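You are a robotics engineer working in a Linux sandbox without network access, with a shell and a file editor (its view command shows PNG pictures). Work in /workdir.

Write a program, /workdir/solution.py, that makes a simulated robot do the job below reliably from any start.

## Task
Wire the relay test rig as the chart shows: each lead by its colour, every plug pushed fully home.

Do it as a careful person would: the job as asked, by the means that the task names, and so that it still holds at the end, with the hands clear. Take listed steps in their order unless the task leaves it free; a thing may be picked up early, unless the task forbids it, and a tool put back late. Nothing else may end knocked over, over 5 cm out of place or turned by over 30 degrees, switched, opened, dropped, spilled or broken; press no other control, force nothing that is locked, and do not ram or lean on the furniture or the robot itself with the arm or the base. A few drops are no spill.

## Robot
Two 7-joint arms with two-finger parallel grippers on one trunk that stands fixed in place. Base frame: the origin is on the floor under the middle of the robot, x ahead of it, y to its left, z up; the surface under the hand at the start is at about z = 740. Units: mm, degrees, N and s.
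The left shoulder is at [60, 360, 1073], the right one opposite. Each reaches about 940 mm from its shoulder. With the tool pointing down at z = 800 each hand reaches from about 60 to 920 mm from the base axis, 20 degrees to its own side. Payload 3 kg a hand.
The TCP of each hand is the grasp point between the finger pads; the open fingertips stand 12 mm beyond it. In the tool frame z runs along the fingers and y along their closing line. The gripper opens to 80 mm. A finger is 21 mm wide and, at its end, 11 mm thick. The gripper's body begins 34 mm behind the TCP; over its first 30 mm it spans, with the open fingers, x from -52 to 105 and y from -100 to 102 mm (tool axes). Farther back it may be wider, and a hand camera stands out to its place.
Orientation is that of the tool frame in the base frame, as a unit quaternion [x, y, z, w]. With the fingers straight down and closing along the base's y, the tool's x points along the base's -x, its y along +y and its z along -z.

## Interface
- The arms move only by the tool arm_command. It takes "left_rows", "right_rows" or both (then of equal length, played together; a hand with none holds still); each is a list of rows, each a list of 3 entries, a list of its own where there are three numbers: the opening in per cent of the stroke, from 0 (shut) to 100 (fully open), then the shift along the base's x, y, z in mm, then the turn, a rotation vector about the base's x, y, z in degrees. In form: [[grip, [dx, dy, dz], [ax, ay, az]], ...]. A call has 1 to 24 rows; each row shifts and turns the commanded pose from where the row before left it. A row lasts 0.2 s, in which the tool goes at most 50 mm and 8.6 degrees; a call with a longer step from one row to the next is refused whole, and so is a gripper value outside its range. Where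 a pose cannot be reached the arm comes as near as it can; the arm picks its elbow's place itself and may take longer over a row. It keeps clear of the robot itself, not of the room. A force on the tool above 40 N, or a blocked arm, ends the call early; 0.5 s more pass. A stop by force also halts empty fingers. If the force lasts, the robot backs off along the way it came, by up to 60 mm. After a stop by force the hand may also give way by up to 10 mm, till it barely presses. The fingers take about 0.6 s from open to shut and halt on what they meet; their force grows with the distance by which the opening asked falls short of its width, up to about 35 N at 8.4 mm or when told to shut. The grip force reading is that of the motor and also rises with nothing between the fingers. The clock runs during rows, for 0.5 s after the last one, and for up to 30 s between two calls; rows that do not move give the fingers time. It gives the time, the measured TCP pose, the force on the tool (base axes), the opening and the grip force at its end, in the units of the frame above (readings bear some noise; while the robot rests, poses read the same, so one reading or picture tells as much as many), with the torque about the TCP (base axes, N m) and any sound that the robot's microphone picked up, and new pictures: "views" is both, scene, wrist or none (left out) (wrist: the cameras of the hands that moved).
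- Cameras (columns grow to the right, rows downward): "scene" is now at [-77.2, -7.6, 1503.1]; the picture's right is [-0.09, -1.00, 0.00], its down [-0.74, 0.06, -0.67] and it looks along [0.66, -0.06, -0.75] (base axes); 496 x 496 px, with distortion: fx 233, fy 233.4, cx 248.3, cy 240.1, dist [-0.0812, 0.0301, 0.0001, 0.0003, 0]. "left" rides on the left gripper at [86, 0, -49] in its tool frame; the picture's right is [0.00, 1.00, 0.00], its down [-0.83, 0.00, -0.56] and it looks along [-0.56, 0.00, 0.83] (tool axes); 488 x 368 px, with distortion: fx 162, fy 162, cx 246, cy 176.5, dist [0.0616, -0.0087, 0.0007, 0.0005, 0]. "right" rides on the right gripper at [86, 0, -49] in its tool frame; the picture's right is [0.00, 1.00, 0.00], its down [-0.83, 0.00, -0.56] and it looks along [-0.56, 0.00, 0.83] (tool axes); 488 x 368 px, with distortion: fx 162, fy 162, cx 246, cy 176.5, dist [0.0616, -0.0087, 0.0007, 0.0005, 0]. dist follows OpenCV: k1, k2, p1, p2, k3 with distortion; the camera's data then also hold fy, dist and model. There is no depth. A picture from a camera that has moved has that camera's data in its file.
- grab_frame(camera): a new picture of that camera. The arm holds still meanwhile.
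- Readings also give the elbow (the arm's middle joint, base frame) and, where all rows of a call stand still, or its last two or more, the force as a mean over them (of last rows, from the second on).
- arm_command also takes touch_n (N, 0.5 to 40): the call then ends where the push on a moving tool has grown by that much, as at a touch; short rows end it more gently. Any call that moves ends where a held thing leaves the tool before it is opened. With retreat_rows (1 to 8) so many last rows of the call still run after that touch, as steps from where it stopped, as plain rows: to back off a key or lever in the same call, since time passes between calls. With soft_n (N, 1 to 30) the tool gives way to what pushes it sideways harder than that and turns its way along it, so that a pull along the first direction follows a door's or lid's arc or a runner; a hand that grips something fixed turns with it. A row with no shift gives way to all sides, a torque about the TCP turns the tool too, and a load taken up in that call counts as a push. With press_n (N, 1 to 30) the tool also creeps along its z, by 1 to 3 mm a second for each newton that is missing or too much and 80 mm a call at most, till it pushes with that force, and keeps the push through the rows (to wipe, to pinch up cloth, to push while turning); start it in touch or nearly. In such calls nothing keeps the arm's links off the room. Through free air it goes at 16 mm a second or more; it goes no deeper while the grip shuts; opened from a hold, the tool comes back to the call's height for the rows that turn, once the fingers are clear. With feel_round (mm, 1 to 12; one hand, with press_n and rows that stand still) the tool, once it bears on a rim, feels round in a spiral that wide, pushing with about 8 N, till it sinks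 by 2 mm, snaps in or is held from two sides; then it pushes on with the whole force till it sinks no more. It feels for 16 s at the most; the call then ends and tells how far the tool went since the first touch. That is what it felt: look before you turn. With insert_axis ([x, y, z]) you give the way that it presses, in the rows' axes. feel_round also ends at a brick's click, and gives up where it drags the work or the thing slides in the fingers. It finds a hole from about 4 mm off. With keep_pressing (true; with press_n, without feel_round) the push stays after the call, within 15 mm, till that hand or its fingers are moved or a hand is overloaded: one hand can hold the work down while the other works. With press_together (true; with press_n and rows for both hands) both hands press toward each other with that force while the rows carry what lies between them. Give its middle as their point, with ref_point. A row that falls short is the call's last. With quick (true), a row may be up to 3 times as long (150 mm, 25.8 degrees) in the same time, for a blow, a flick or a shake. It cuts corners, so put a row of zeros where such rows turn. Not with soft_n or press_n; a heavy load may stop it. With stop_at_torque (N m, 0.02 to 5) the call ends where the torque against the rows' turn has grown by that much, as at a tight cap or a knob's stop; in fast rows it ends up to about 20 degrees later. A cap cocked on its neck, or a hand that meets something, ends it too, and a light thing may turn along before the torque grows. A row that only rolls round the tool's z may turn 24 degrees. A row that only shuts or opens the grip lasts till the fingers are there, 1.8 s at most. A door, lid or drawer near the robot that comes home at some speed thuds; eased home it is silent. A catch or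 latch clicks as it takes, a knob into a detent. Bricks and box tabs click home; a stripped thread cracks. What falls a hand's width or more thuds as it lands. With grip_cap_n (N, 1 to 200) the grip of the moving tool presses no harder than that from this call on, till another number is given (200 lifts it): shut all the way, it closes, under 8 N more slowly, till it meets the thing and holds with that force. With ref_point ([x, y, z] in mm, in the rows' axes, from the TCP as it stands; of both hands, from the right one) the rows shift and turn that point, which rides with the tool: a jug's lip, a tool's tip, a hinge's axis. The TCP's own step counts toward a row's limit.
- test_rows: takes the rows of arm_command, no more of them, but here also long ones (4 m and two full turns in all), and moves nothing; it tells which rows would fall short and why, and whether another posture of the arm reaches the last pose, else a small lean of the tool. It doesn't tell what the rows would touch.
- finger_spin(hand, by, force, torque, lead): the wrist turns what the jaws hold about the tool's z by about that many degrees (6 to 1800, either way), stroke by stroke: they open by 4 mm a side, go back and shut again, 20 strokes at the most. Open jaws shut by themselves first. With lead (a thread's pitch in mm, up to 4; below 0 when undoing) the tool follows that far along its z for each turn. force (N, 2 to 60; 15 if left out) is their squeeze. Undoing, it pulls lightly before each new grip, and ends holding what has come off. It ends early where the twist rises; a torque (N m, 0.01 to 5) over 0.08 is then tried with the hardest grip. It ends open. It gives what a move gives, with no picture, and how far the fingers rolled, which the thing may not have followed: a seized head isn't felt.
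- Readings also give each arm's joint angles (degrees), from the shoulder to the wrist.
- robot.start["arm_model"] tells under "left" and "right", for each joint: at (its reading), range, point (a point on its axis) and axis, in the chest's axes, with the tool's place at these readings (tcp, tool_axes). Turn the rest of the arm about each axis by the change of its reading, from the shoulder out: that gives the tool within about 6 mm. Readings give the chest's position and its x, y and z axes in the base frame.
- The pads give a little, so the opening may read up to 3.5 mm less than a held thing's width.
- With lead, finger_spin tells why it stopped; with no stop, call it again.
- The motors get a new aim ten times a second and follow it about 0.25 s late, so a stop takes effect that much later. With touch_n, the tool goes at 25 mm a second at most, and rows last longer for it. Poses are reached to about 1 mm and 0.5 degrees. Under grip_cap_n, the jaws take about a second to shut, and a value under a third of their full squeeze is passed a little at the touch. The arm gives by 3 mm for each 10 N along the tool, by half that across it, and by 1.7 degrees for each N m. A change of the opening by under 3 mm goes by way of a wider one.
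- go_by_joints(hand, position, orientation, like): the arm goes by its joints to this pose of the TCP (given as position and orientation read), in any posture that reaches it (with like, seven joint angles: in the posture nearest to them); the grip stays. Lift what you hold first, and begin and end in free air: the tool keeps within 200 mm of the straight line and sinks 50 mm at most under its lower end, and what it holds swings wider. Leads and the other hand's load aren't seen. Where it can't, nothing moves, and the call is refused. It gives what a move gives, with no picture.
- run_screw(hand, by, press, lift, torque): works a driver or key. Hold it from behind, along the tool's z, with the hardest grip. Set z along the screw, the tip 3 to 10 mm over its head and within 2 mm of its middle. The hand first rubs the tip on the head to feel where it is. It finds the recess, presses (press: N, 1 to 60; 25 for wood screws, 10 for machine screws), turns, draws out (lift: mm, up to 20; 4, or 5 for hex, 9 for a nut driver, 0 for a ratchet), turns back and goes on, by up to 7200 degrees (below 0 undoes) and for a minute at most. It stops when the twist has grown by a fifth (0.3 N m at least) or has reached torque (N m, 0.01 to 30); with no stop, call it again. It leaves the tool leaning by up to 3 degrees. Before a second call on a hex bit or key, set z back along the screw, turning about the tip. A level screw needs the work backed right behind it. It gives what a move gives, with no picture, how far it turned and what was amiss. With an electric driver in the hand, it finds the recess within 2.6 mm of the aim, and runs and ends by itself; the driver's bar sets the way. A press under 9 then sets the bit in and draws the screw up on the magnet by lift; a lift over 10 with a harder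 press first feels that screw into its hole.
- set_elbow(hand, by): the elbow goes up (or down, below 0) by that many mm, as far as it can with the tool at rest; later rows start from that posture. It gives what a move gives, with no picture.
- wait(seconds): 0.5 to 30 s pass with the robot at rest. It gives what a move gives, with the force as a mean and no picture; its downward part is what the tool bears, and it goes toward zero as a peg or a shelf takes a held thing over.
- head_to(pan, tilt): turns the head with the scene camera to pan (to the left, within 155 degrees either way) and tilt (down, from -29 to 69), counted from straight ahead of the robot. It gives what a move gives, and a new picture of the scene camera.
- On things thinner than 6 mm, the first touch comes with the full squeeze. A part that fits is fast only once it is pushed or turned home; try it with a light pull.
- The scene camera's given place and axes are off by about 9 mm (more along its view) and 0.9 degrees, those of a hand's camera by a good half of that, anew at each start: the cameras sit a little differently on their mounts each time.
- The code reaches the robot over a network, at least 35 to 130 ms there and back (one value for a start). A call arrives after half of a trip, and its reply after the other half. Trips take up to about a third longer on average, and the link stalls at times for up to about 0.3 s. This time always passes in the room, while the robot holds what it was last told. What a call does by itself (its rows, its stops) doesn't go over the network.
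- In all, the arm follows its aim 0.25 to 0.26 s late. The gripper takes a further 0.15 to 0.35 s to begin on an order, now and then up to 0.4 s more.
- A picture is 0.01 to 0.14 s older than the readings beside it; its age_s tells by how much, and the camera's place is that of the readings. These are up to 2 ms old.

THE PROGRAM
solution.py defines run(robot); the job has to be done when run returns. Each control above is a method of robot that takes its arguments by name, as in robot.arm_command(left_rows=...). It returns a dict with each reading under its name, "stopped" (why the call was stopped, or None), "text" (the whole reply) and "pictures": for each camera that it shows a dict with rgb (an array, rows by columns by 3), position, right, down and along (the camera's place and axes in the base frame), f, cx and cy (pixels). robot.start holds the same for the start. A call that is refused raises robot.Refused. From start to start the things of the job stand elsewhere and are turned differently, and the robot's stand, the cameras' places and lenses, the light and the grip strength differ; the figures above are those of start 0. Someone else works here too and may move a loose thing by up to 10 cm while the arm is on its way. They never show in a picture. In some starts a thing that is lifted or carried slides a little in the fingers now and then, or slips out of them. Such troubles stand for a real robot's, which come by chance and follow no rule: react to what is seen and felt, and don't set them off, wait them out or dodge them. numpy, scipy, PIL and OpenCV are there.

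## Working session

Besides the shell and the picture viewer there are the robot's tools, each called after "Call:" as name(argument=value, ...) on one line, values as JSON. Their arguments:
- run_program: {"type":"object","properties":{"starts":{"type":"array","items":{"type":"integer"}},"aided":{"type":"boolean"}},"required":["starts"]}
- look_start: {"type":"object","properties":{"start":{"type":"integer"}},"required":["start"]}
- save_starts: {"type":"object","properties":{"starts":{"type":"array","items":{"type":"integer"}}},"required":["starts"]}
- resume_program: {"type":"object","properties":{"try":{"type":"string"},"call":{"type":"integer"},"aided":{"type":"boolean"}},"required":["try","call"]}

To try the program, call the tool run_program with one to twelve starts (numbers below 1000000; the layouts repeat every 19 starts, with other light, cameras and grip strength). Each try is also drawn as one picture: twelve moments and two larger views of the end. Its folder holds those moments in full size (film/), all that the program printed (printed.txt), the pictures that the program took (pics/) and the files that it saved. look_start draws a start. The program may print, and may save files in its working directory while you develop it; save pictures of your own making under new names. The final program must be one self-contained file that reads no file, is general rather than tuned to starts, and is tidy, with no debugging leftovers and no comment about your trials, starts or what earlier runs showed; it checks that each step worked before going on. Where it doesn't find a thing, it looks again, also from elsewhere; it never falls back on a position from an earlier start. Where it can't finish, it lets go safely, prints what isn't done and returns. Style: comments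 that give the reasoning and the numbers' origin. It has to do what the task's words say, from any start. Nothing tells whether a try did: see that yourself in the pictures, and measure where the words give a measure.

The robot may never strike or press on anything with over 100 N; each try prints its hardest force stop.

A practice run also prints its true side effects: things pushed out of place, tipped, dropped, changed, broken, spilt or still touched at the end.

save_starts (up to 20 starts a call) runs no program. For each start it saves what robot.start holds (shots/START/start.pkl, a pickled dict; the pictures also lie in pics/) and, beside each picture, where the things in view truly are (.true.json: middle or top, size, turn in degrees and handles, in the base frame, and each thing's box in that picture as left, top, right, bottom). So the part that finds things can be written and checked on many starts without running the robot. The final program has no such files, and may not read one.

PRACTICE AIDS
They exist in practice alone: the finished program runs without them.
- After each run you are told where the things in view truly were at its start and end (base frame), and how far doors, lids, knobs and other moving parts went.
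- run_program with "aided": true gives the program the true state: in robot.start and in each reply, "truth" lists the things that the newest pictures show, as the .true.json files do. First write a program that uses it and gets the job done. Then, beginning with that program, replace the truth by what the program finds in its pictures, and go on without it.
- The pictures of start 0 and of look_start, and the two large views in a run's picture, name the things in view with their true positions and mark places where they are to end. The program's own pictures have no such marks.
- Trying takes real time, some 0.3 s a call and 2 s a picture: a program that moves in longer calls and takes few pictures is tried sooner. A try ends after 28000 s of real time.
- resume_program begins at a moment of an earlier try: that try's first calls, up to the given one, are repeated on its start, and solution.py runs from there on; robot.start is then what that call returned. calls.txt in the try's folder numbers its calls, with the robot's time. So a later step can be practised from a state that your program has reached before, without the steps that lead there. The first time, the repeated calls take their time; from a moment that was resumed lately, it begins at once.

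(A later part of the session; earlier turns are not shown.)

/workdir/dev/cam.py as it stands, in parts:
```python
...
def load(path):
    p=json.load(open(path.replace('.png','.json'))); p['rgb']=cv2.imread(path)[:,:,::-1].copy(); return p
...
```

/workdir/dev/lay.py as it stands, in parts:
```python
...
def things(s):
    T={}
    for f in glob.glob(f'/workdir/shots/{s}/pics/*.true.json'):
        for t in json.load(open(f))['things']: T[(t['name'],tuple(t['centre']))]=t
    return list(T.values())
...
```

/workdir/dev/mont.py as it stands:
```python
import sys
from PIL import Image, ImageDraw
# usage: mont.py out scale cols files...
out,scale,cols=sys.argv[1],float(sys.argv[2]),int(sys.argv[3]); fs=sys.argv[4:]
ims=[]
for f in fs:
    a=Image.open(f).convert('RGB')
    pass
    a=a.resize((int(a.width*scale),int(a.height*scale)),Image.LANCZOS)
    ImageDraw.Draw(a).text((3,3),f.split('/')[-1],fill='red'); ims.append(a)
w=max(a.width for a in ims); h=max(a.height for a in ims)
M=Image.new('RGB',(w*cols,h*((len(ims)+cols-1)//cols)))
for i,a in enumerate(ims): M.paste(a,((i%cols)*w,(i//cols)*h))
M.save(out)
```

```bash
cd /workdir && cat runs/010_start16/reach.txt; python -c "
import pickle
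o=pickle.load(open('runs/010_start16/reach.pkl','rb'))
b=[x for x in o if 'every row' not in x[3] and x[2]>-100 and x[0]!=-90]
for x in b: print(x[:3],x[3][28:170])
"; python dev/mont.py tmp/a.png 1 4 $(ls runs/010_start16/pics/*.png | tail -n +4)
```

```text
insert heading -15
800  . . . . . . .
560  . . . . . . .
500  X . . . . . .
460  X X X . . . .
insert heading 15
800  . . . . . . .
560  . . . . . . .
500  X . . . . . .
460  X X . . . . .
pick heading 90
740  . . . X X X
600  . . . . X X
460  . . . . . X
360  . . . . . X
260  X . . . . X
pick heading 30
740  . . . . X X
600  . . . . . X
460  . . . . . .
360  . X . . . X
260  X X . . . X
pick heading -30
740  . . . . . X
600  . . . . . .
460  . . . . . .
360  . X X . . .
260  X X X . . X
pick heading -90
740  X X X X X X
600  X X X X X X
460  X X . . . .
360  X . . . . .
260  X X . . . .
(-15, 500, 420) row 4 (row 4: the arm would meet the robot's body; short by 101.0 mm and 80.0 degrees; another posture of the arm reaches the last pose)
(-15, 460, 420) row 4, 5 (row 4: the arm would meet the robot's body; short by 116.0 mm and 92.0 degrees; another posture of the arm reaches the last pose)
(-15, 460, 330) row 4, 5 (row 4: the arm would meet the robot's body; short by 56.0 mm and 86.0 degrees; another posture of the arm reaches the last pose)
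(-15, 460, 240) row 4, 5 (row 4: the arm would meet the robot's body; short by 69.0 mm and 81.0 degrees; another posture of the arm reaches the last pose)
(15, 500, 420) row 4 (row 4: the arm would meet the robot's body; short by 56.0 mm and 47.0 degrees; another posture of the arm reaches the last pose)
(15, 460, 420) row 4, 5 (row 4: the arm would meet the robot's body; short by 70.0 mm and 58.0 degrees; another posture of the arm reaches the last pose)
(15, 460, 330) row 4, 5 (row 4: the arm would meet the robot's body; short by 45.0 mm and 50.0 degrees; another posture of the arm reaches the last pose)
(90, 740, 0) row 2, 3 (row 2: the arm is stretched; short by 45.0 mm and 2.0 degrees; no clear posture reaches the last pose from here)
(90, 260, 450) row 2, 3 (row 2: the arm would meet the robot's body; short by 83.0 mm and 4.0 degrees; no clear posture reaches the last pose from here; it d
(30, 360, 300) row 2 (row 2: the arm would meet the robot's body; short by 42.0 mm and 3.0 degrees; another posture of the arm reaches the last pose)
(30, 260, 450) row 2, 3 (row 2: the arm would meet the robot's body; short by 191.0 mm and 10.0 degrees; no clear posture reaches the last pose from here; it
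(30, 260, 300) row 2, 3 (row 2: the arm would meet the robot's body; short by 150.0 mm and 9.0 degrees; no clear posture reaches the last pose from here; it 
(-30, 360, 300) row 2, 3 (row 2: the arm would meet the robot's body; short by 46.0 mm and 12.0 degrees; another posture of the arm reaches the last pose)
(-30, 360, 150) row 3 (row 3: joint 5 at its end (1 is at the shoulder); short by 28.0 mm and 0.0 degrees; no clear posture reaches the last pose from here; i
(-30, 260, 450) row 2, 3 (row 2: the arm would meet the robot's body; short by 152.0 mm and 23.0 degrees; no clear posture reaches the last pose from here; it
(-30, 260, 300) row 2, 3 (row 2: the arm would meet the robot's body; short by 115.0 mm and 19.0 degrees; no clear posture reaches the last pose from here; it
(-30, 260, 150) row 2 (row 2: joint 3, 4 at its end (1 is at the shoulder); short by 24.0 mm and 4.0 degrees; another posture of the arm reaches the last pose
```

View /workdir/tmp/a.png

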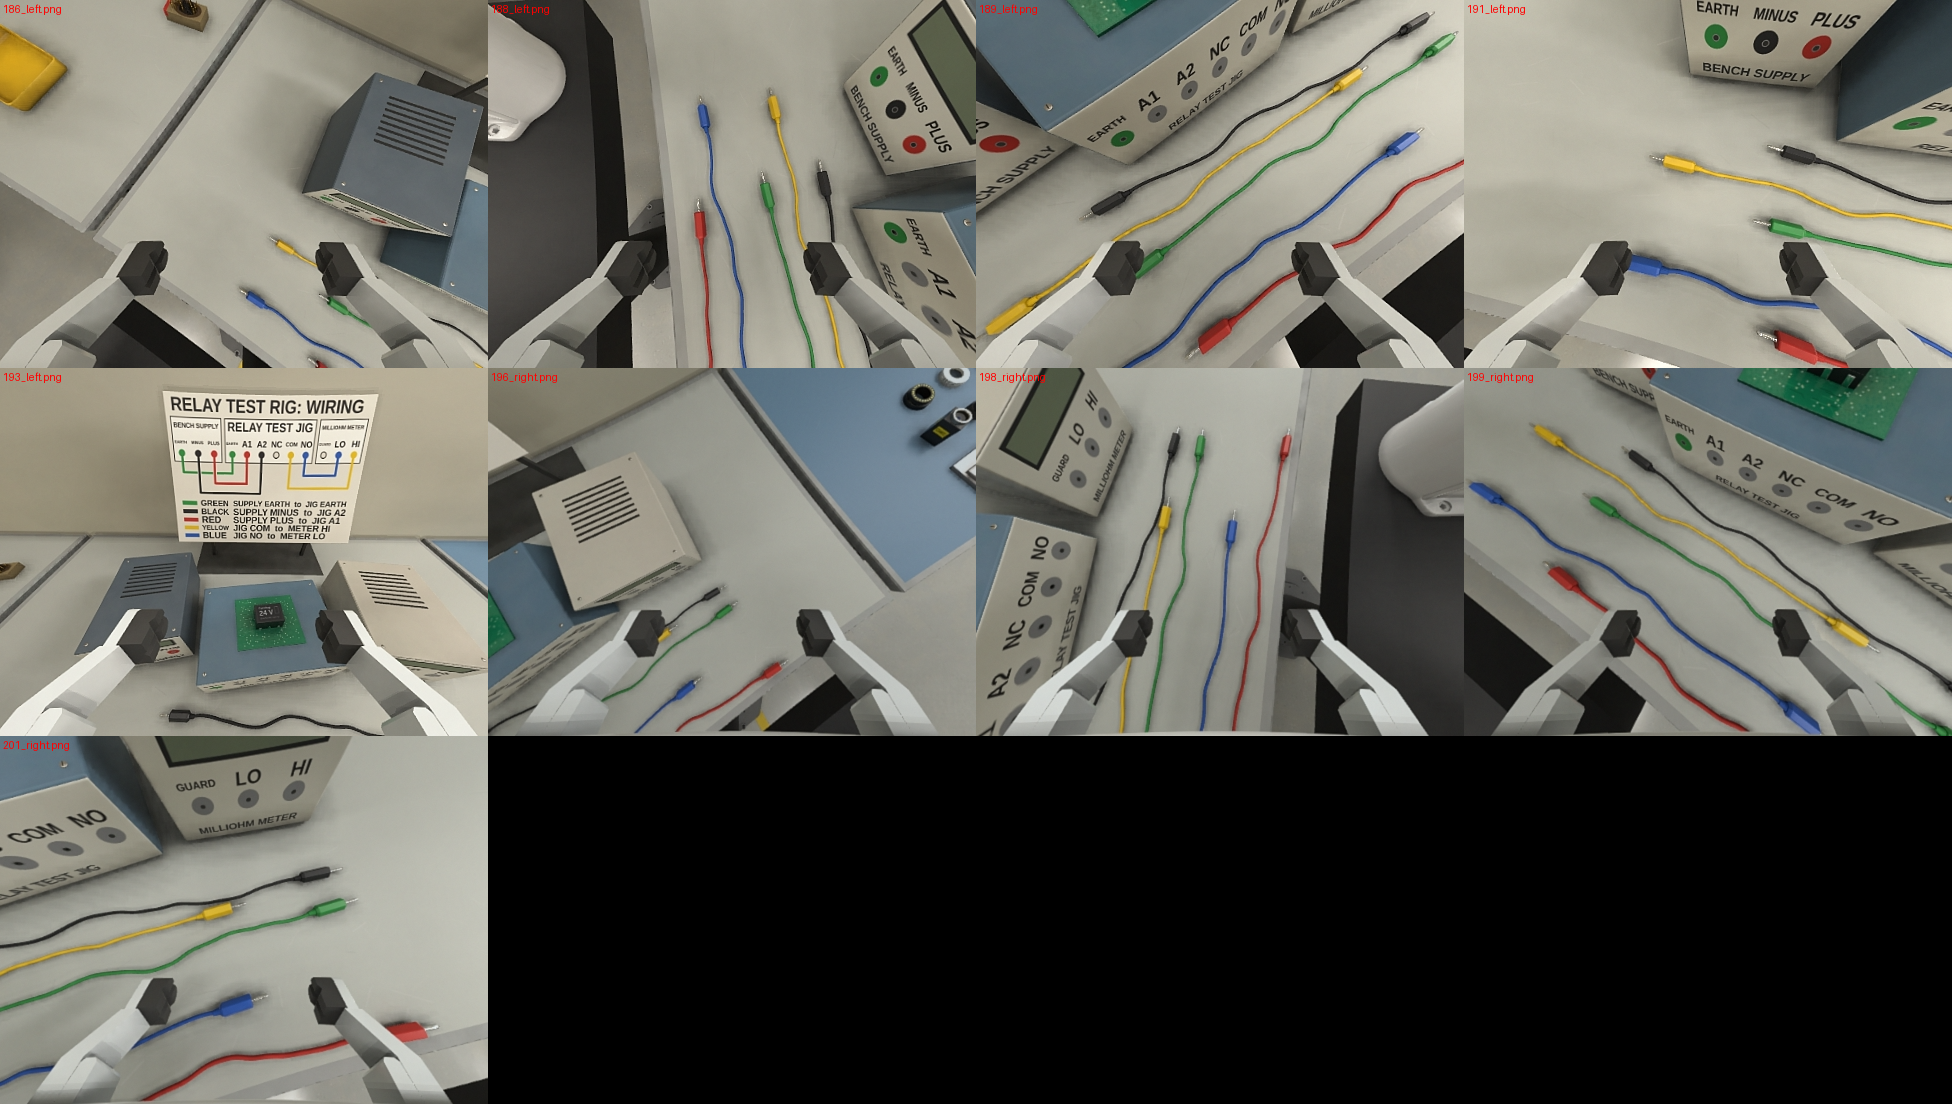

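```bash
mkdir -p /workdir/src && cd /workdir/src && cat > a_base.py <<'EOF'
import cv2
import numpy as np
from scipy.optimize import least_squares
from scipy.spatial.transform import Rotation

# ---------------------------------------------------------------------------
# Sizes of the equipment (mm), measured on it with the hand cameras.
# ---------------------------------------------------------------------------
TABLE = 740.0
SOCKET_Z = TABLE + 52.0      # all sockets sit in one row at this height
DISC = 10.5                  # radius of the coloured disc round a socket's hole
# Per instrument: width, depth, height, socket pitch, and its terminals from
# left to right with their disc colours. The chart lists them in this order.
INSTRUMENTS = {
    'supply': (150, 190, 125, 44.0, (('EARTH', 'green'), ('MINUS', 'black'), ('PLUS', 'red'))),
    'jig': (250, 160, 100, 40.0, (('EARTH', 'green'), ('A1', 'grey'), ('A2', 'grey'),
                                  ('NC', 'grey'), ('COM', 'grey'), ('NO', 'grey'))),
    'meter': (160, 190, 125, 44.0, (('GUARD', 'grey'), ('LO', 'grey'), ('HI', 'grey'))),
}
UP = np.array([0.0, 0.0, 1.0])


def along(heading):
    """Level unit vector(s) of a heading in degrees, counted from x toward y."""
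    h = np.radians(heading)
    return np.stack([np.cos(h), np.sin(h), np.zeros_like(h, dtype=float)], -1)


def wrap(angle):
    return (angle + 180.0) % 360.0 - 180.0


def at_height(point, z):
    return np.array([point[0], point[1], z], float)


def tool_axes(heading, lean):
    """Fingers tipped by lean from straight down toward the heading, with the
    camera on that side, so that it looks down on what they hold."""
    a, t = along(heading), np.radians(lean)
    x, z = a * np.cos(t) + UP * np.sin(t), a * np.sin(t) - UP * np.cos(t)
    return np.stack([x, np.cross(z, x), z], 1)


# ---------------------------------------------------------------------------
# Pictures
# ---------------------------------------------------------------------------
class View:
    """A picture with its camera. mount is the camera's error on its bracket
    (shift in mm and turn in degrees, camera axes); it is shared between the
    views of one camera, so all of them profit when it is refined."""

    def __init__(self, reply, camera, mount):
        pic = reply['pictures'][camera]
        self.camera, self.mount = camera, mount
        self.rgb = np.asarray(pic['rgb'], np.float32)
        self.given = np.array(pic['position'], float), np.array([pic['right'], pic['down'], pic['along']], float)
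        self.focal = np.array([pic['f'], pic.get('fy', pic['f'])], float)
        self.centre = np.array([pic['cx'], pic['cy']], float)
        self.dist = np.array(pic.get('dist', [0.0] * 5), float)
        self.free = np.ones(self.rgb.shape[:2], np.uint8)
        if camera != 'scene':
            self.tcp = np.array(reply[camera + '_position'], float)
            self.axes = Rotation.from_quat(reply[camera + '_orientation']).as_matrix()
            self.opening = reply[camera + '_grip_width']
            self._mask_fingers()

    def pose(self, mount=None):
        m = self.mount if mount is None else mount
        place, axes = self.given
        return place + m[:3] @ axes, Rotation.from_rotvec(m[3:], degrees=True).as_matrix().T @ axes

    def project(self, points, mount=None):
        """Pixels of points; far outside the picture for those out of view."""
        place, axes = self.pose(mount)
        c = (np.asarray(points, float) - place) @ axes.T
        depth = np.maximum(c[..., 2], 1e-3)
        x, y = c[..., 0] / depth, c[..., 1] / depth
        r2 = np.minimum(x * x + y * y, 5.0)     # the lens model folds back farther out
        k1, k2, p1, p2, k3 = self.dist
        gain = 1 + r2 * (k1 + r2 * (k2 + r2 * k3))
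        x, y = np.clip(x, -3, 3), np.clip(y, -3, 3)
        u = x * gain + 2 * p1 * x * y + p2 * (r2 + 2 * x * x)
        v = y * gain + p1 * (r2 + 2 * y * y) + 2 * p2 * x * y
        uv = np.stack([u, v], -1) * self.focal + self.centre
        uv[c[..., 2] < 1.0] = -1000.0
        return uv

    def sample(self, points):
        """Colours at points, and whether each is in view and not behind a finger."""
        uv = self.project(points).astype(np.float32)
        shape = uv.shape[:-1]
        uv = uv.reshape(-1, 2)
        count = len(uv)
        uv = np.pad(uv, ((0, -count % 512), (0, 0))).reshape(-1, 512, 2)
        rgb = cv2.remap(self.rgb, uv, None, cv2.INTER_CUBIC, borderMode=cv2.BORDER_REPLICATE)
        seen = cv2.remap(self.free, uv, None, cv2.INTER_NEAREST)
        return (np.maximum(rgb.reshape(-1, 3)[:count], 1.0).reshape(*shape, 3),
                seen.ravel()[:count].reshape(shape) > 0)

    def _mask_fingers(self):
        """Blank the fingers: outlines (half width, from and to beyond the
        opening, z) of tip and shank in the tool frame, with a rim to spare."""
        sections = ((12, -2, 14, 14), (13, -2, 17, -10), (17, 12, 40, -28), (19, 20, 66, -36))
        for side in (-1, 1):
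            for pair in zip(sections, sections[1:]):
                corners = [[sx * w, side * (self.opening / 2 + y), z]
                           for w, y0, y1, z in pair for y in (y0, y1) for sx in (-1, 1)]
                uv = self.project(self.tcp + np.array(corners) @ self.axes.T)
                cv2.fillConvexPoly(self.free, cv2.convexHull(uv.round().astype(np.int32)), 0)
        self.free[-14:] = 0      # the gripper's body shows along the lower edge
        self.free = cv2.erode(self.free, np.ones((5, 5), np.uint8), borderValue=0)
EOF
cat > ../dev/off.py <<'EOF'
import sys,pickle,glob,time
import numpy as np, cv2
def loadsrc(*names):
    g={}
    src=''.join(open(f).read()+'\n' for f in sorted(glob.glob('/workdir/src/*.py')) if not names or f.split('/')[-1][0] in names)
    open('/workdir/tmp/_all.py','w').write(src)
    exec(compile(src,'/workdir/tmp/_all.py','exec'),g); return g
def views(g,run):
    log=pickle.load(open(f'/workdir/runs/{run}/log.pkl','rb')); M={c:np.zeros(6) for c in('left','right','scene')}
    return [g['View'](r,c,M[c]) for r in log for c in r.get('pictures',{})],M,log
def save(name,ims,cols,sc=1):
    ims=[np.clip(i,0,255).astype(np.uint8) for i in ims]; ims=[np.dstack([i]*3) if i.ndim==2 else i for i in ims]
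    h=max(i.shape[0] for i in ims);w=max(i.shape[1] for i in ims)
    ims=[np.pad(i,((0,h-i.shape[0]+2),(0,w-i.shape[1]+2),(0,0))) for i in ims]; ims+=[ims[0]*0]*(-len(ims)%cols)
    M=np.vstack([np.hstack(ims[i:i+cols]) for i in range(0,len(ims),cols)])
    if sc!=1: M=cv2.resize(M,None,fx=sc,fy=sc,interpolation=cv2.INTER_CUBIC if sc>1 else cv2.INTER_AREA)
    cv2.imwrite('/workdir/tmp/'+name,M[:,:,::-1])
EOF
cd ../dev && python - <<'EOF'
from off import *
g=loadsrc()
ims=[]
for run,idx in (('010_start16',(1,6)),('006_start0',(0,2,4,6))):
    V,M,log=views(g,run); V=[v for v in V if v.camera!='scene']
    for i in idx:
        v=V[i]; im=v.rgb.copy(); im[v.free==0]=im[v.free==0]*[1,0.7,1]+[0,0,40]; ims.append(im)
save('a.png',ims,3)
EOF
```

```text
(no output)
```

View /workdir/tmp/a.png

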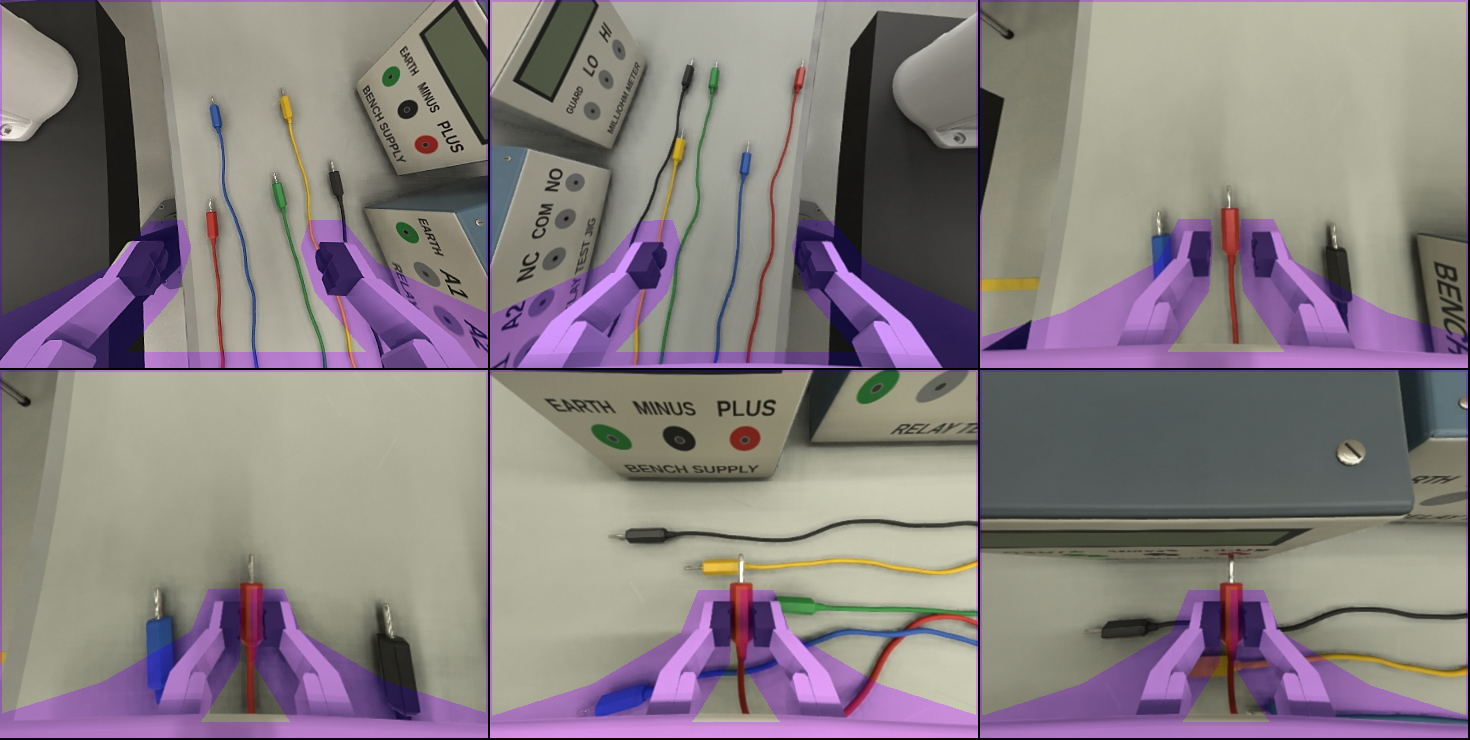

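```bash
cd /workdir/src && python - <<'EOF'
s=open('a_base.py').read()
s=s.replace("sections = ((12, -2, 14, 14), (13, -2, 17, -10), (17, 12, 40, -28), (19, 20, 66, -36))","sections = ((11, -1, 12, 13), (12, -1, 15, -9), (13, 9, 27, -24), (15, 12, 38, -38))")
s=s.replace("self.free[-14:] = 0 ","self.free[-22:] = 0 ")
open('a_base.py','w').write(s)
EOF
cat > b_rig.py <<'EOF'

# ---------------------------------------------------------------------------
# The instruments and their sockets
# ---------------------------------------------------------------------------
class Instrument:
    """pose is x, y of the front panel's middle and the heading into the panel."""

    def __init__(self, name, pose):
        self.name, self.pose = name, np.array(pose, float)
        self.width, self.depth, self.height, self.pitch, self.terminals = INSTRUMENTS[name]

    @property
    def heading(self):
        return self.pose[2]

    def sockets(self, pose=None):
        x, y, heading = self.pose if pose is None else pose
        count = len(self.terminals)
        left = ((count - 1) / 2 - np.arange(count)) * self.pitch
        return np.array([x, y, SOCKET_Z]) + left[:, None] * along(heading + 90)

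    def local(self, points):
        """Points as (into the panel, to the left, above the table)."""
        axes = np.stack([along(self.heading), along(self.heading + 90), UP], 1)
        return (points - at_height(self.pose, TABLE)) @ axes

    def distance(self, points):
        c = self.local(points)
        out = np.stack([np.abs(c[..., 0] - self.depth / 2) - self.depth / 2,
                        np.abs(c[..., 1]) - self.width / 2, c[..., 2] - self.height], -1)
        return np.linalg.norm(np.maximum(out, 0), axis=-1) + np.minimum(out.max(-1), 0)

    def hides(self, eye, points, spare=0.0):
        """Whether the case, grown by spare, lies between the eye and the points."""
        a = self.local(eye)
        d = self.local(points) - a
        d[np.abs(d) < 1e-6] = 1e-6
        t0 = (np.array([-spare, -self.width / 2 - spare, -50]) - a) / d
        t1 = (np.array([self.depth + spare, self.width / 2 + spare, self.height + spare]) - a) / d
        enter, leave = np.minimum(t0, t1).max(-1), np.maximum(t0, t1).min(-1)
        return (enter < leave) & (enter < 1) & (leave > 0)


def rough_jig(view):
    """Middle of the jig's front panel to about 25 mm, from the head camera:
    the green circuit board on the pale blue lid. None if there is none."""
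    step, lid = 4.0, TABLE + INSTRUMENTS['jig'][2]
    x, y = np.meshgrid(np.arange(350, 1150, step), np.arange(-600, 600, step), indexing='ij')
    rgb, seen = view.sample(np.stack([x, y, np.full_like(x, lid)], -1))
    middle = seen & (x < 870) & (np.abs(y) < 400)
    if not middle.any():
        return None
    r, g, b = np.moveaxis(rgb / np.median(rgb[middle], 0), -1, 0)
    green = np.clip((g - np.maximum(r, b)) / 0.12, 0, 1) * seen
    blue = np.clip((b - r) / 0.15, 0, 1) * (b > g) * seen
    score = cv2.blur(green, (25, 19)) * cv2.blur(blue, (61, 39))     # board 100 x 76, lid 244 x 156
    best = np.unravel_index(score.argmax(), score.shape)
    if score[best] < 0.04:
        return None
    return np.array([x[best] - INSTRUMENTS['jig'][1] / 2, y[best]])


def disc_evidence(view, centres, heading):
    """How much each point looks like the middle of a socket's disc (-0.5 to 1,
    0 where unseen), per disc colour. Every disc is darker than the panel round
    it in red or in green, all the way round; lettering isn't."""
    turn = np.arange(8) * np.pi / 4
    ring = np.cos(turn)[:, None] * along(heading + 90) + np.sin(turn)[:, None] * UP
    rgb, seen = view.sample(centres[..., None, :] + np.concatenate([0.6 * DISC * ring, 1.35 * DISC * ring]))
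    level = np.log(rgb[..., :2].min(-1))
    rise = np.sort(level[..., 8:] - level[..., :8], -1)
    score = np.clip((rise[..., 0] + rise[..., 1]) / 0.3, -0.5, 1)
    r, g, b = np.moveaxis(np.log(rgb[..., :8, :].mean(-2) / rgb[..., 8:, :].mean(-2)), -1, 0)
    fits = {'green': g - r > 0.25, 'red': r - g > 0.35}
    plain = ~fits['green'] & ~fits['red']
    fits.update(black=plain & (g < -0.55), grey=plain & (g > -0.75))
    return {colour: np.where(fit, score, np.minimum(score, 0)) * seen.all(-1) for colour, fit in fits.items()}


def find_row(views, name, near, reach, headings, slack=0):
    """Best pose of an instrument's row of sockets within reach (x, y) of near,
    with each disc's evidence. slack (grid steps) lets the views disagree."""
    step, row = 2.0, Instrument(name, (0, 0, 0))
    rim = np.array([50.0, row.width / 2])
    xs, ys = (np.arange(-r, r + step, step) + c for c, r in zip(near, reach + rim))
    grid = np.stack(np.meshgrid(xs, ys, [SOCKET_Z], indexing='ij'), -1)[:, :, 0]
    maps = {}
    for view in views:
        for colour, score in disc_evidence(view, grid, float(np.mean(headings))).items():
            score = cv2.dilate(score.astype(np.float32), np.ones((2 * slack + 1,) * 2, np.uint8))
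            maps[colour] = maps.get(colour, 0) + score
    i, j = (rim / step).astype(int)
    best = None
    for heading in headings:
        offsets = (row.sockets((0, 0, heading))[:, :2] / step).round().astype(int)
        parts = np.array([maps[colour][i + di:len(xs) - i + di, j + dj:len(ys) - j + dj]
                          for (di, dj), (_, colour) in zip(offsets, row.terminals)])
        total = cv2.blur(np.minimum(parts, 1 + 0.3 * parts).sum(0), (3, 3))
        a, b = np.unravel_index(total.argmax(), total.shape)
        if best is None or total[a, b] > best[0]:
            best = total[a, b], np.array([xs[i + a], ys[j + b], heading]), parts[:, a, b]
    return best[1:]


def sight_sockets(view, box, reach=14.0):
    """[(view, box, terminal number, pixel)] for the discs that show whole."""
    eye = view.pose()[0]
    pose, evidence = find_row([view], box.name, box.pose[:2], reach, box.heading + np.array([-3.0, 0.0, 3.0]))
    across, up = np.meshgrid(*[np.arange(-16, 16.1, 0.5)] * 2)
    left, found = along(pose[2] + 90), []
    for k, centre in enumerate(box.sockets(pose)):
        sight = centre - eye
        if evidence[k] < 0.5 or sight @ along(pose[2]) < 0.3 * np.linalg.norm(sight):
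            continue
        for _ in range(3):
            rgb, seen = view.sample(centre + across[..., None] * left + up[..., None] * UP)
            level, radius = rgb[..., :2].min(-1), np.hypot(across, up)
            panel = np.median(level[(radius > DISC + 2) & (radius < DISC + 4.5)])
            disc = np.median(level[(radius > 5) & (radius < DISC - 2)])
            share = np.clip(((panel - level) / max(panel - disc, 1.0) - 0.25) * 2, 0, 1)
            share[radius < 5] = 1.0     # the metal collar and the hole
            share[radius > DISC + 3] = 0.0
            shift = np.array([(share * across).sum(), (share * up).sum()]) / share.sum()
            centre = centre + shift[0] * left + shift[1] * UP
        area = share.sum() * 0.25 / (np.pi * DISC ** 2)
        if seen[radius < DISC + 3].all() and 0.75 < area < 1.3 and np.hypot(*shift) < 0.5:
            found.append((view, box, k, view.project(centre[None])[0]))
    return found


def adjust(sightings, boxes, mounts):
    """Fit the instruments' poses and the hand cameras' mounts to the sighted
    discs, in place. The mounts are known to about 4 mm and 0.5 degrees on each
    axis, a disc's middle to 0.3 pixels. Returns each sighting's miss in pixels."""
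    start = np.concatenate([box.pose for box in boxes] + list(mounts.values()))
    count = 3 * len(boxes)
    spread = np.concatenate([np.tile([30.0, 30.0, 10.0], len(boxes)), np.tile([4.0] * 3 + [0.5] * 3, len(mounts))])
    prior = np.concatenate([start[:count], np.zeros(6 * len(mounts))])
    groups = {}
    for n, (view, box, k, pixel) in enumerate(sightings):
        groups.setdefault((view, box), []).append(n)
    number = np.array([s[2] for s in sightings])
    pixels = np.array([s[3] for s in sightings])

    def misses(values):
        pose = dict(zip(boxes, values[:count].reshape(-1, 3)))
        mount = dict(zip(mounts, values[count:].reshape(-1, 6)))
        out = np.zeros((len(sightings), 2))
        for (view, box), ns in groups.items():
            out[ns] = view.project(box.sockets(pose[box])[number[ns]], mount.get(view.camera)) - pixels[ns]
        return out

    fit = start
    for loss in ('soft_l1', 'cauchy'):
        fit = least_squares(lambda v: np.concatenate([misses(v).ravel() / 0.3, (v - prior) / spread]),
                            fit, loss=loss, f_scale=2.5, x_scale=spread).x
    for box, pose in zip(boxes, fit[:count].reshape(-1, 3)):
        box.pose = pose
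    for mount, values in zip(mounts.values(), fit[count:].reshape(-1, 6)):
        mount[:] = values
    return np.linalg.norm(misses(fit), axis=1)
EOF
cd ../dev && cat > t3.py <<'EOF'
from off import *
g=loadsrc('a','b'); globals().update(g)
np.set_printoptions(precision=2,suppress=True,linewidth=200)
for run in sys.argv[1:]:
    V,M,log=views(g,run); st=pickle.load(open('../shots/%d/start.pkl'%(int(run.split('start')[1])%19),'rb'))
    F=rough_jig(View(st,'scene',np.zeros(6))); V=[v for v in V if v.camera!='scene' and v.tcp[2]<1000]; print(run,F)
    t=time.time(); boxes=[]
    for name,dy in (('jig',0),('supply',240),('meter',-240)):
        near=F if name=='jig' else boxes[0].pose[:2]+[0,dy]
        pose,ev=find_row(V,name,near,np.array([80.,70]),np.arange(-24,25,2.),slack=2); print(name,pose,ev,time.time()-t); boxes.append(Instrument(name,pose))
    del M['scene']
    for it in range(2):
        S=[s for v in V for b in boxes for s in sight_sockets(v,b)]
        r=adjust(S,boxes,M); print(len(S),'rms',np.sqrt((r**2).mean()),np.median(r),r.max(),[b.pose for b in boxes],M,time.time()-t)
    ims=[]
    for v in V:
        im=cv2.resize(v.rgb,None,fx=1,fy=1)
        for s,e in zip(S,r):
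            if s[0] is v: cv2.circle(im,tuple(s[3].round().astype(int).tolist()),2,(255,0,255),-1); cv2.putText(im,'%.1f'%e,tuple((s[3]+[-8,18]).astype(int).tolist()),0,0.35,(255,255,0))
        ims.append(im)
    save('a.png',ims,4)
    print([t for t in __import__('lay').things(int(run.split('start')[1])%19) if 'size' in t and t['size'][0]>100], [at_height(b.pose,0)+along(b.heading)*b.depth/2 for b in boxes])
EOF
python t3.py 010_start16 008_start0
```

```text
010_start16 [518.   0.]
jig [516. -27.   2.] [1.48 1.97 1.06 1.76 2.66 2.8 ] 0.9567034244537354
supply [558. 208.   4.] [2.   2.   1.66] 1.729100227355957
meter [ 528. -255.   -8.] [2. 2. 2.] 2.429791212081909
25 rms 0.382271242331638 0.15624601686001907 1.1135498678642246 [array([513.93, -25.51,   6.11]), array([548.24, 206.08,   8.21]), array([ 530.54, -258.23,   -4.98])] {'left': array([ 1.69, -0.74, 13.2 , -0.45,  0.58, -0.4 ]), 'right': array([ 3.48, -4.64,  2.14, -0.01, -0.49,  0.19])} 4.2705397605896
32 rms 0.4695671796285937 0.20240645987585723 1.1435368415316711 [array([513.81, -25.42,   6.14]), array([548.02, 205.77,   7.98]), array([ 530.61, -258.05,   -4.92])] {'left': array([ 2.11, -0.31, 13.41, -0.37,  0.51, -0.48]), 'right': array([ 3.28, -4.4 ,  2.19,  0.05, -0.47,  0.18])} 5.602541208267212
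[{'name': 'milliohm meter', 'centre': [625.0, -266.0, 802.0], 'size': [160.0, 190.0, 125.0], 'yaw': -95.0, 'tilt': 0, 'foot_top_z': [740.0, 865.0], 'box': [-13, 101, 119, 203]}] [array([593.35, -16.86,   0.  ]), array([642.1 , 218.97,   0.  ]), array([ 625.26, -266.2 ,    0.  ])]
008_start0 [626.  24.]
jig [600.  39.  -4.] [5.43 5.28 4.06 4.5  4.5  5.72] 1.8298866748809814
supply [582. 268.   0.] [5.   5.   4.91] 3.322561502456665
meter [ 560. -191.   -8.] [6. 5. 5.] 4.668552398681641
68 rms 0.574764994478972 0.22950668218733467 1.6026187491150061 [array([601.82,  37.46,  -3.94]), array([578.05, 272.75,  -1.57]), array([ 563.87, -192.33,   -7.46])] {'left': array([-2.7 ,  0.58,  1.4 , -0.13, -0.21, -0.01]), 'right': array([-0.4 , -4.22, -1.45,  0.21, -0.06,  1.13])} 8.284105062484741
70 rms 0.5728693752139921 0.21626517786740554 1.5746761820162951 [array([601.84,  37.48,  -3.94]), array([578.05, 272.74,  -1.57]), array([ 563.9 , -192.35,   -7.46])] {'left': array([-2.71,  0.57,  1.4 , -0.13, -0.21, -0.01]), 'right': array([-0.52, -4.08, -1.74,  0.23, -0.01,  1.14])} 11.178390264511108
[{'name': 'bench supply', 'centre': [673.0, 270.0, 802.0], 'size': [150.0, 190.0, 125.0], 'yaw': -92.0, 'tilt': 0, 'foot_top_z': [740.0, 865.0], 'box': [182, 114, 274, 216]}] [array([681.65,  31.99,   0.  ]), array([673.02, 270.15,   0.  ]), array([ 658.09, -204.68,    0.  ])]
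```

View /workdir/tmp/a.png

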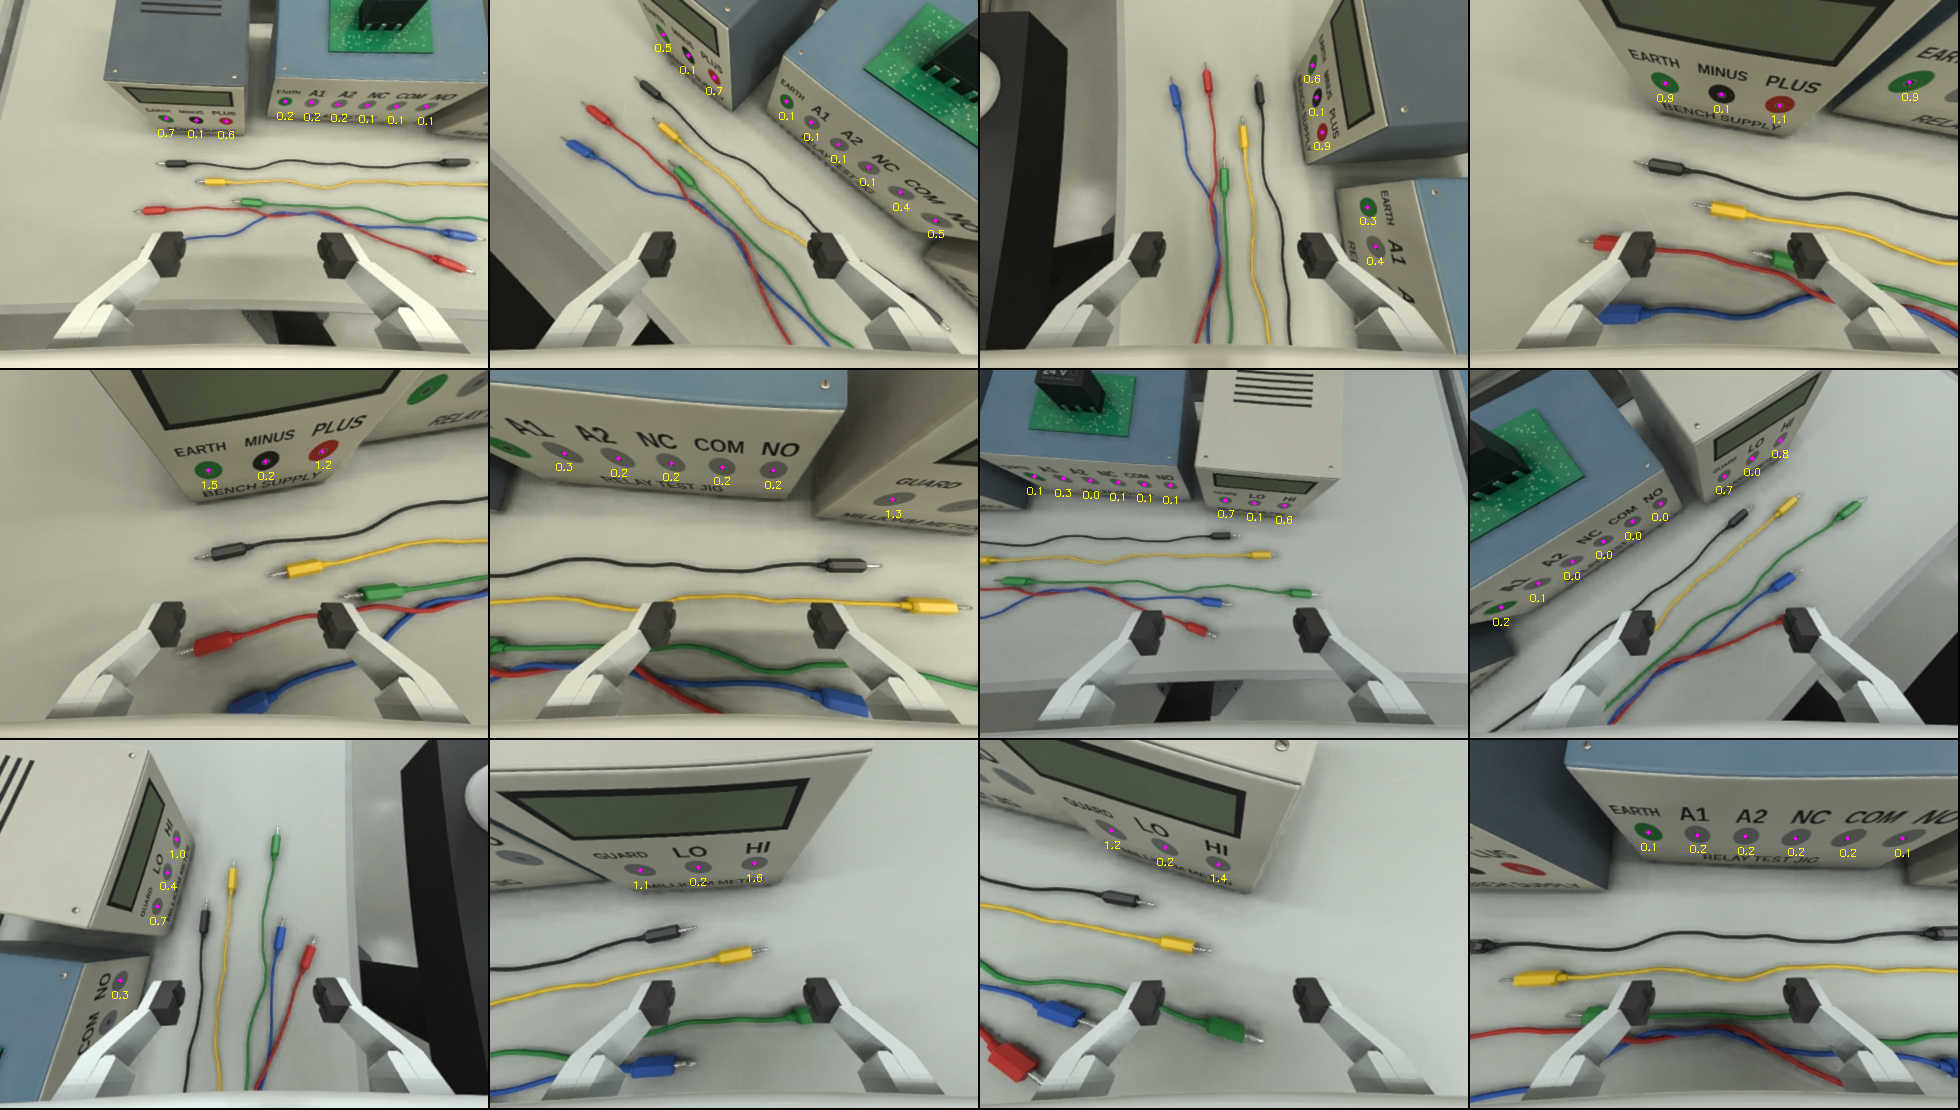

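```bash
cd /workdir/src && sed -i "s/'supply': (150, 190, 125, 44.0/'supply': (150, 190, 125, 45.0/; s/'meter': (160, 190, 125, 44.0/'meter': (160, 190, 125, 45.0/" a_base.py && sed -i 's/np.tile(\[4.0\] \* 3 + \[0.5\] \* 3, len(mounts))/np.tile([4.0, 4.0, 8.0, 0.6, 0.6, 0.6], len(mounts))/' b_rig.py && cd ../dev && python t3.py 010_start16 008_start0 | grep -v '^\(jig\|supply\|meter\)'; grep -n "red banana" ../runs/006_start0/printed.txt | tail -8 | cut -c1-200; python - <<'EOF'
from off import *
g=loadsrc('a','b')
V,M,log=views(g,'010_start16'); a=[v for v in V if v.tcp[2]>1050][0]
V,M,log=views(g,'008_start0'); b=[v for v in V if v.camera!='scene' and v.tcp[2]>1050][0]
save('a.png',[a.rgb[:190,130:410],b.rgb[:190,90:400]],2,3)
EOF
```

```text
010_start16 [518.   0.]
25 rms 0.08810002615440157 0.06667096948852945 0.17801930821575726 [array([514.11, -25.52,   6.11]), array([548.44, 206.07,   7.98]), array([ 530.75, -258.5 ,   -4.94])] {'left': array([ 1.5 , -0.84, 13.17, -0.45,  0.62, -0.42]), 'right': array([ 3.6 , -4.51,  1.96,  0.05, -0.5 ,  0.2 ])} 4.861168146133423
32 rms 0.11250845047861921 0.08920539298956112 0.2242616012879086 [array([514.15, -25.49,   6.13]), array([548.4 , 206.11,   8.  ]), array([ 530.85, -258.5 ,   -4.94])] {'left': array([ 1.54, -0.71, 13.28, -0.42,  0.63, -0.46]), 'right': array([ 3.72, -4.53,  2.01,  0.06, -0.54,  0.19])} 6.327781915664673
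[{'name': 'milliohm meter', 'centre': [625.0, -266.0, 802.0], 'size': [160.0, 190.0, 125.0], 'yaw': -95.0, 'tilt': 0, 'foot_top_z': [740.0, 865.0], 'box': [-13, 101, 119, 203]}] [array([593.69, -16.95,   0.  ]), array([642.47, 219.34,   0.  ]), array([ 625.5 , -266.69,    0.  ])]
008_start0 [626.  24.]
68 rms 0.2002226064184019 0.14148499267096165 0.7323680411787212 [array([601.87,  37.5 ,  -3.93]), array([578.11, 272.83,  -1.62]), array([ 563.84, -192.53,   -7.39])] {'left': array([-2.65,  0.72,  1.3 , -0.09, -0.23, -0.02]), 'right': array([-0.56, -3.85, -1.88,  0.28,  0.01,  1.16])} 9.270035028457642
70 rms 0.2013280276422212 0.1395304379604737 0.7805396012212207 [array([601.84,  37.49,  -3.94]), array([578.09, 272.8 ,  -1.63]), array([ 563.87, -192.5 ,   -7.36])] {'left': array([-2.67,  0.74,  1.31, -0.09, -0.23, -0.02]), 'right': array([-0.52, -3.93, -1.81,  0.27,  0.  ,  1.14])} 12.029666900634766
[{'name': 'bench supply', 'centre': [673.0, 270.0, 802.0], 'size': [150.0, 190.0, 125.0], 'yaw': -92.0, 'tilt': 0, 'foot_top_z': [740.0, 865.0], 'box': [182, 114, 274, 216]}] [array([681.65,  31.99,   0.  ]), array([673.05, 270.1 ,   0.  ]), array([ 658.09, -204.67,    0.  ])]
25:     red banana plug [370.0, -106.0, 746.0] 172.0 90 None
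29:     red banana plug [565.0, 229.0, 792.0] 34.0 90 None
30:     red banana plug [370.0, -106.0, 746.0] 175.0 90 None
42:     red banana plug [568.0, 228.0, 792.0] 37.0 90 None
43:     red banana plug [370.0, -107.0, 746.0] 176.0 90 None
47:     red banana plug [568.0, 228.0, 792.0] 37.0 90 None
48:     red banana plug [370.0, -107.0, 746.0] 176.0 90 None
60:{'stopped': None, 'text': 'right hand would fall short: row 1 (row 1: joint 7 at its end (1 is at the shoulder); short by 43.0 mm and 44.0 degrees; another posture of the arm reaches the last pose)
```

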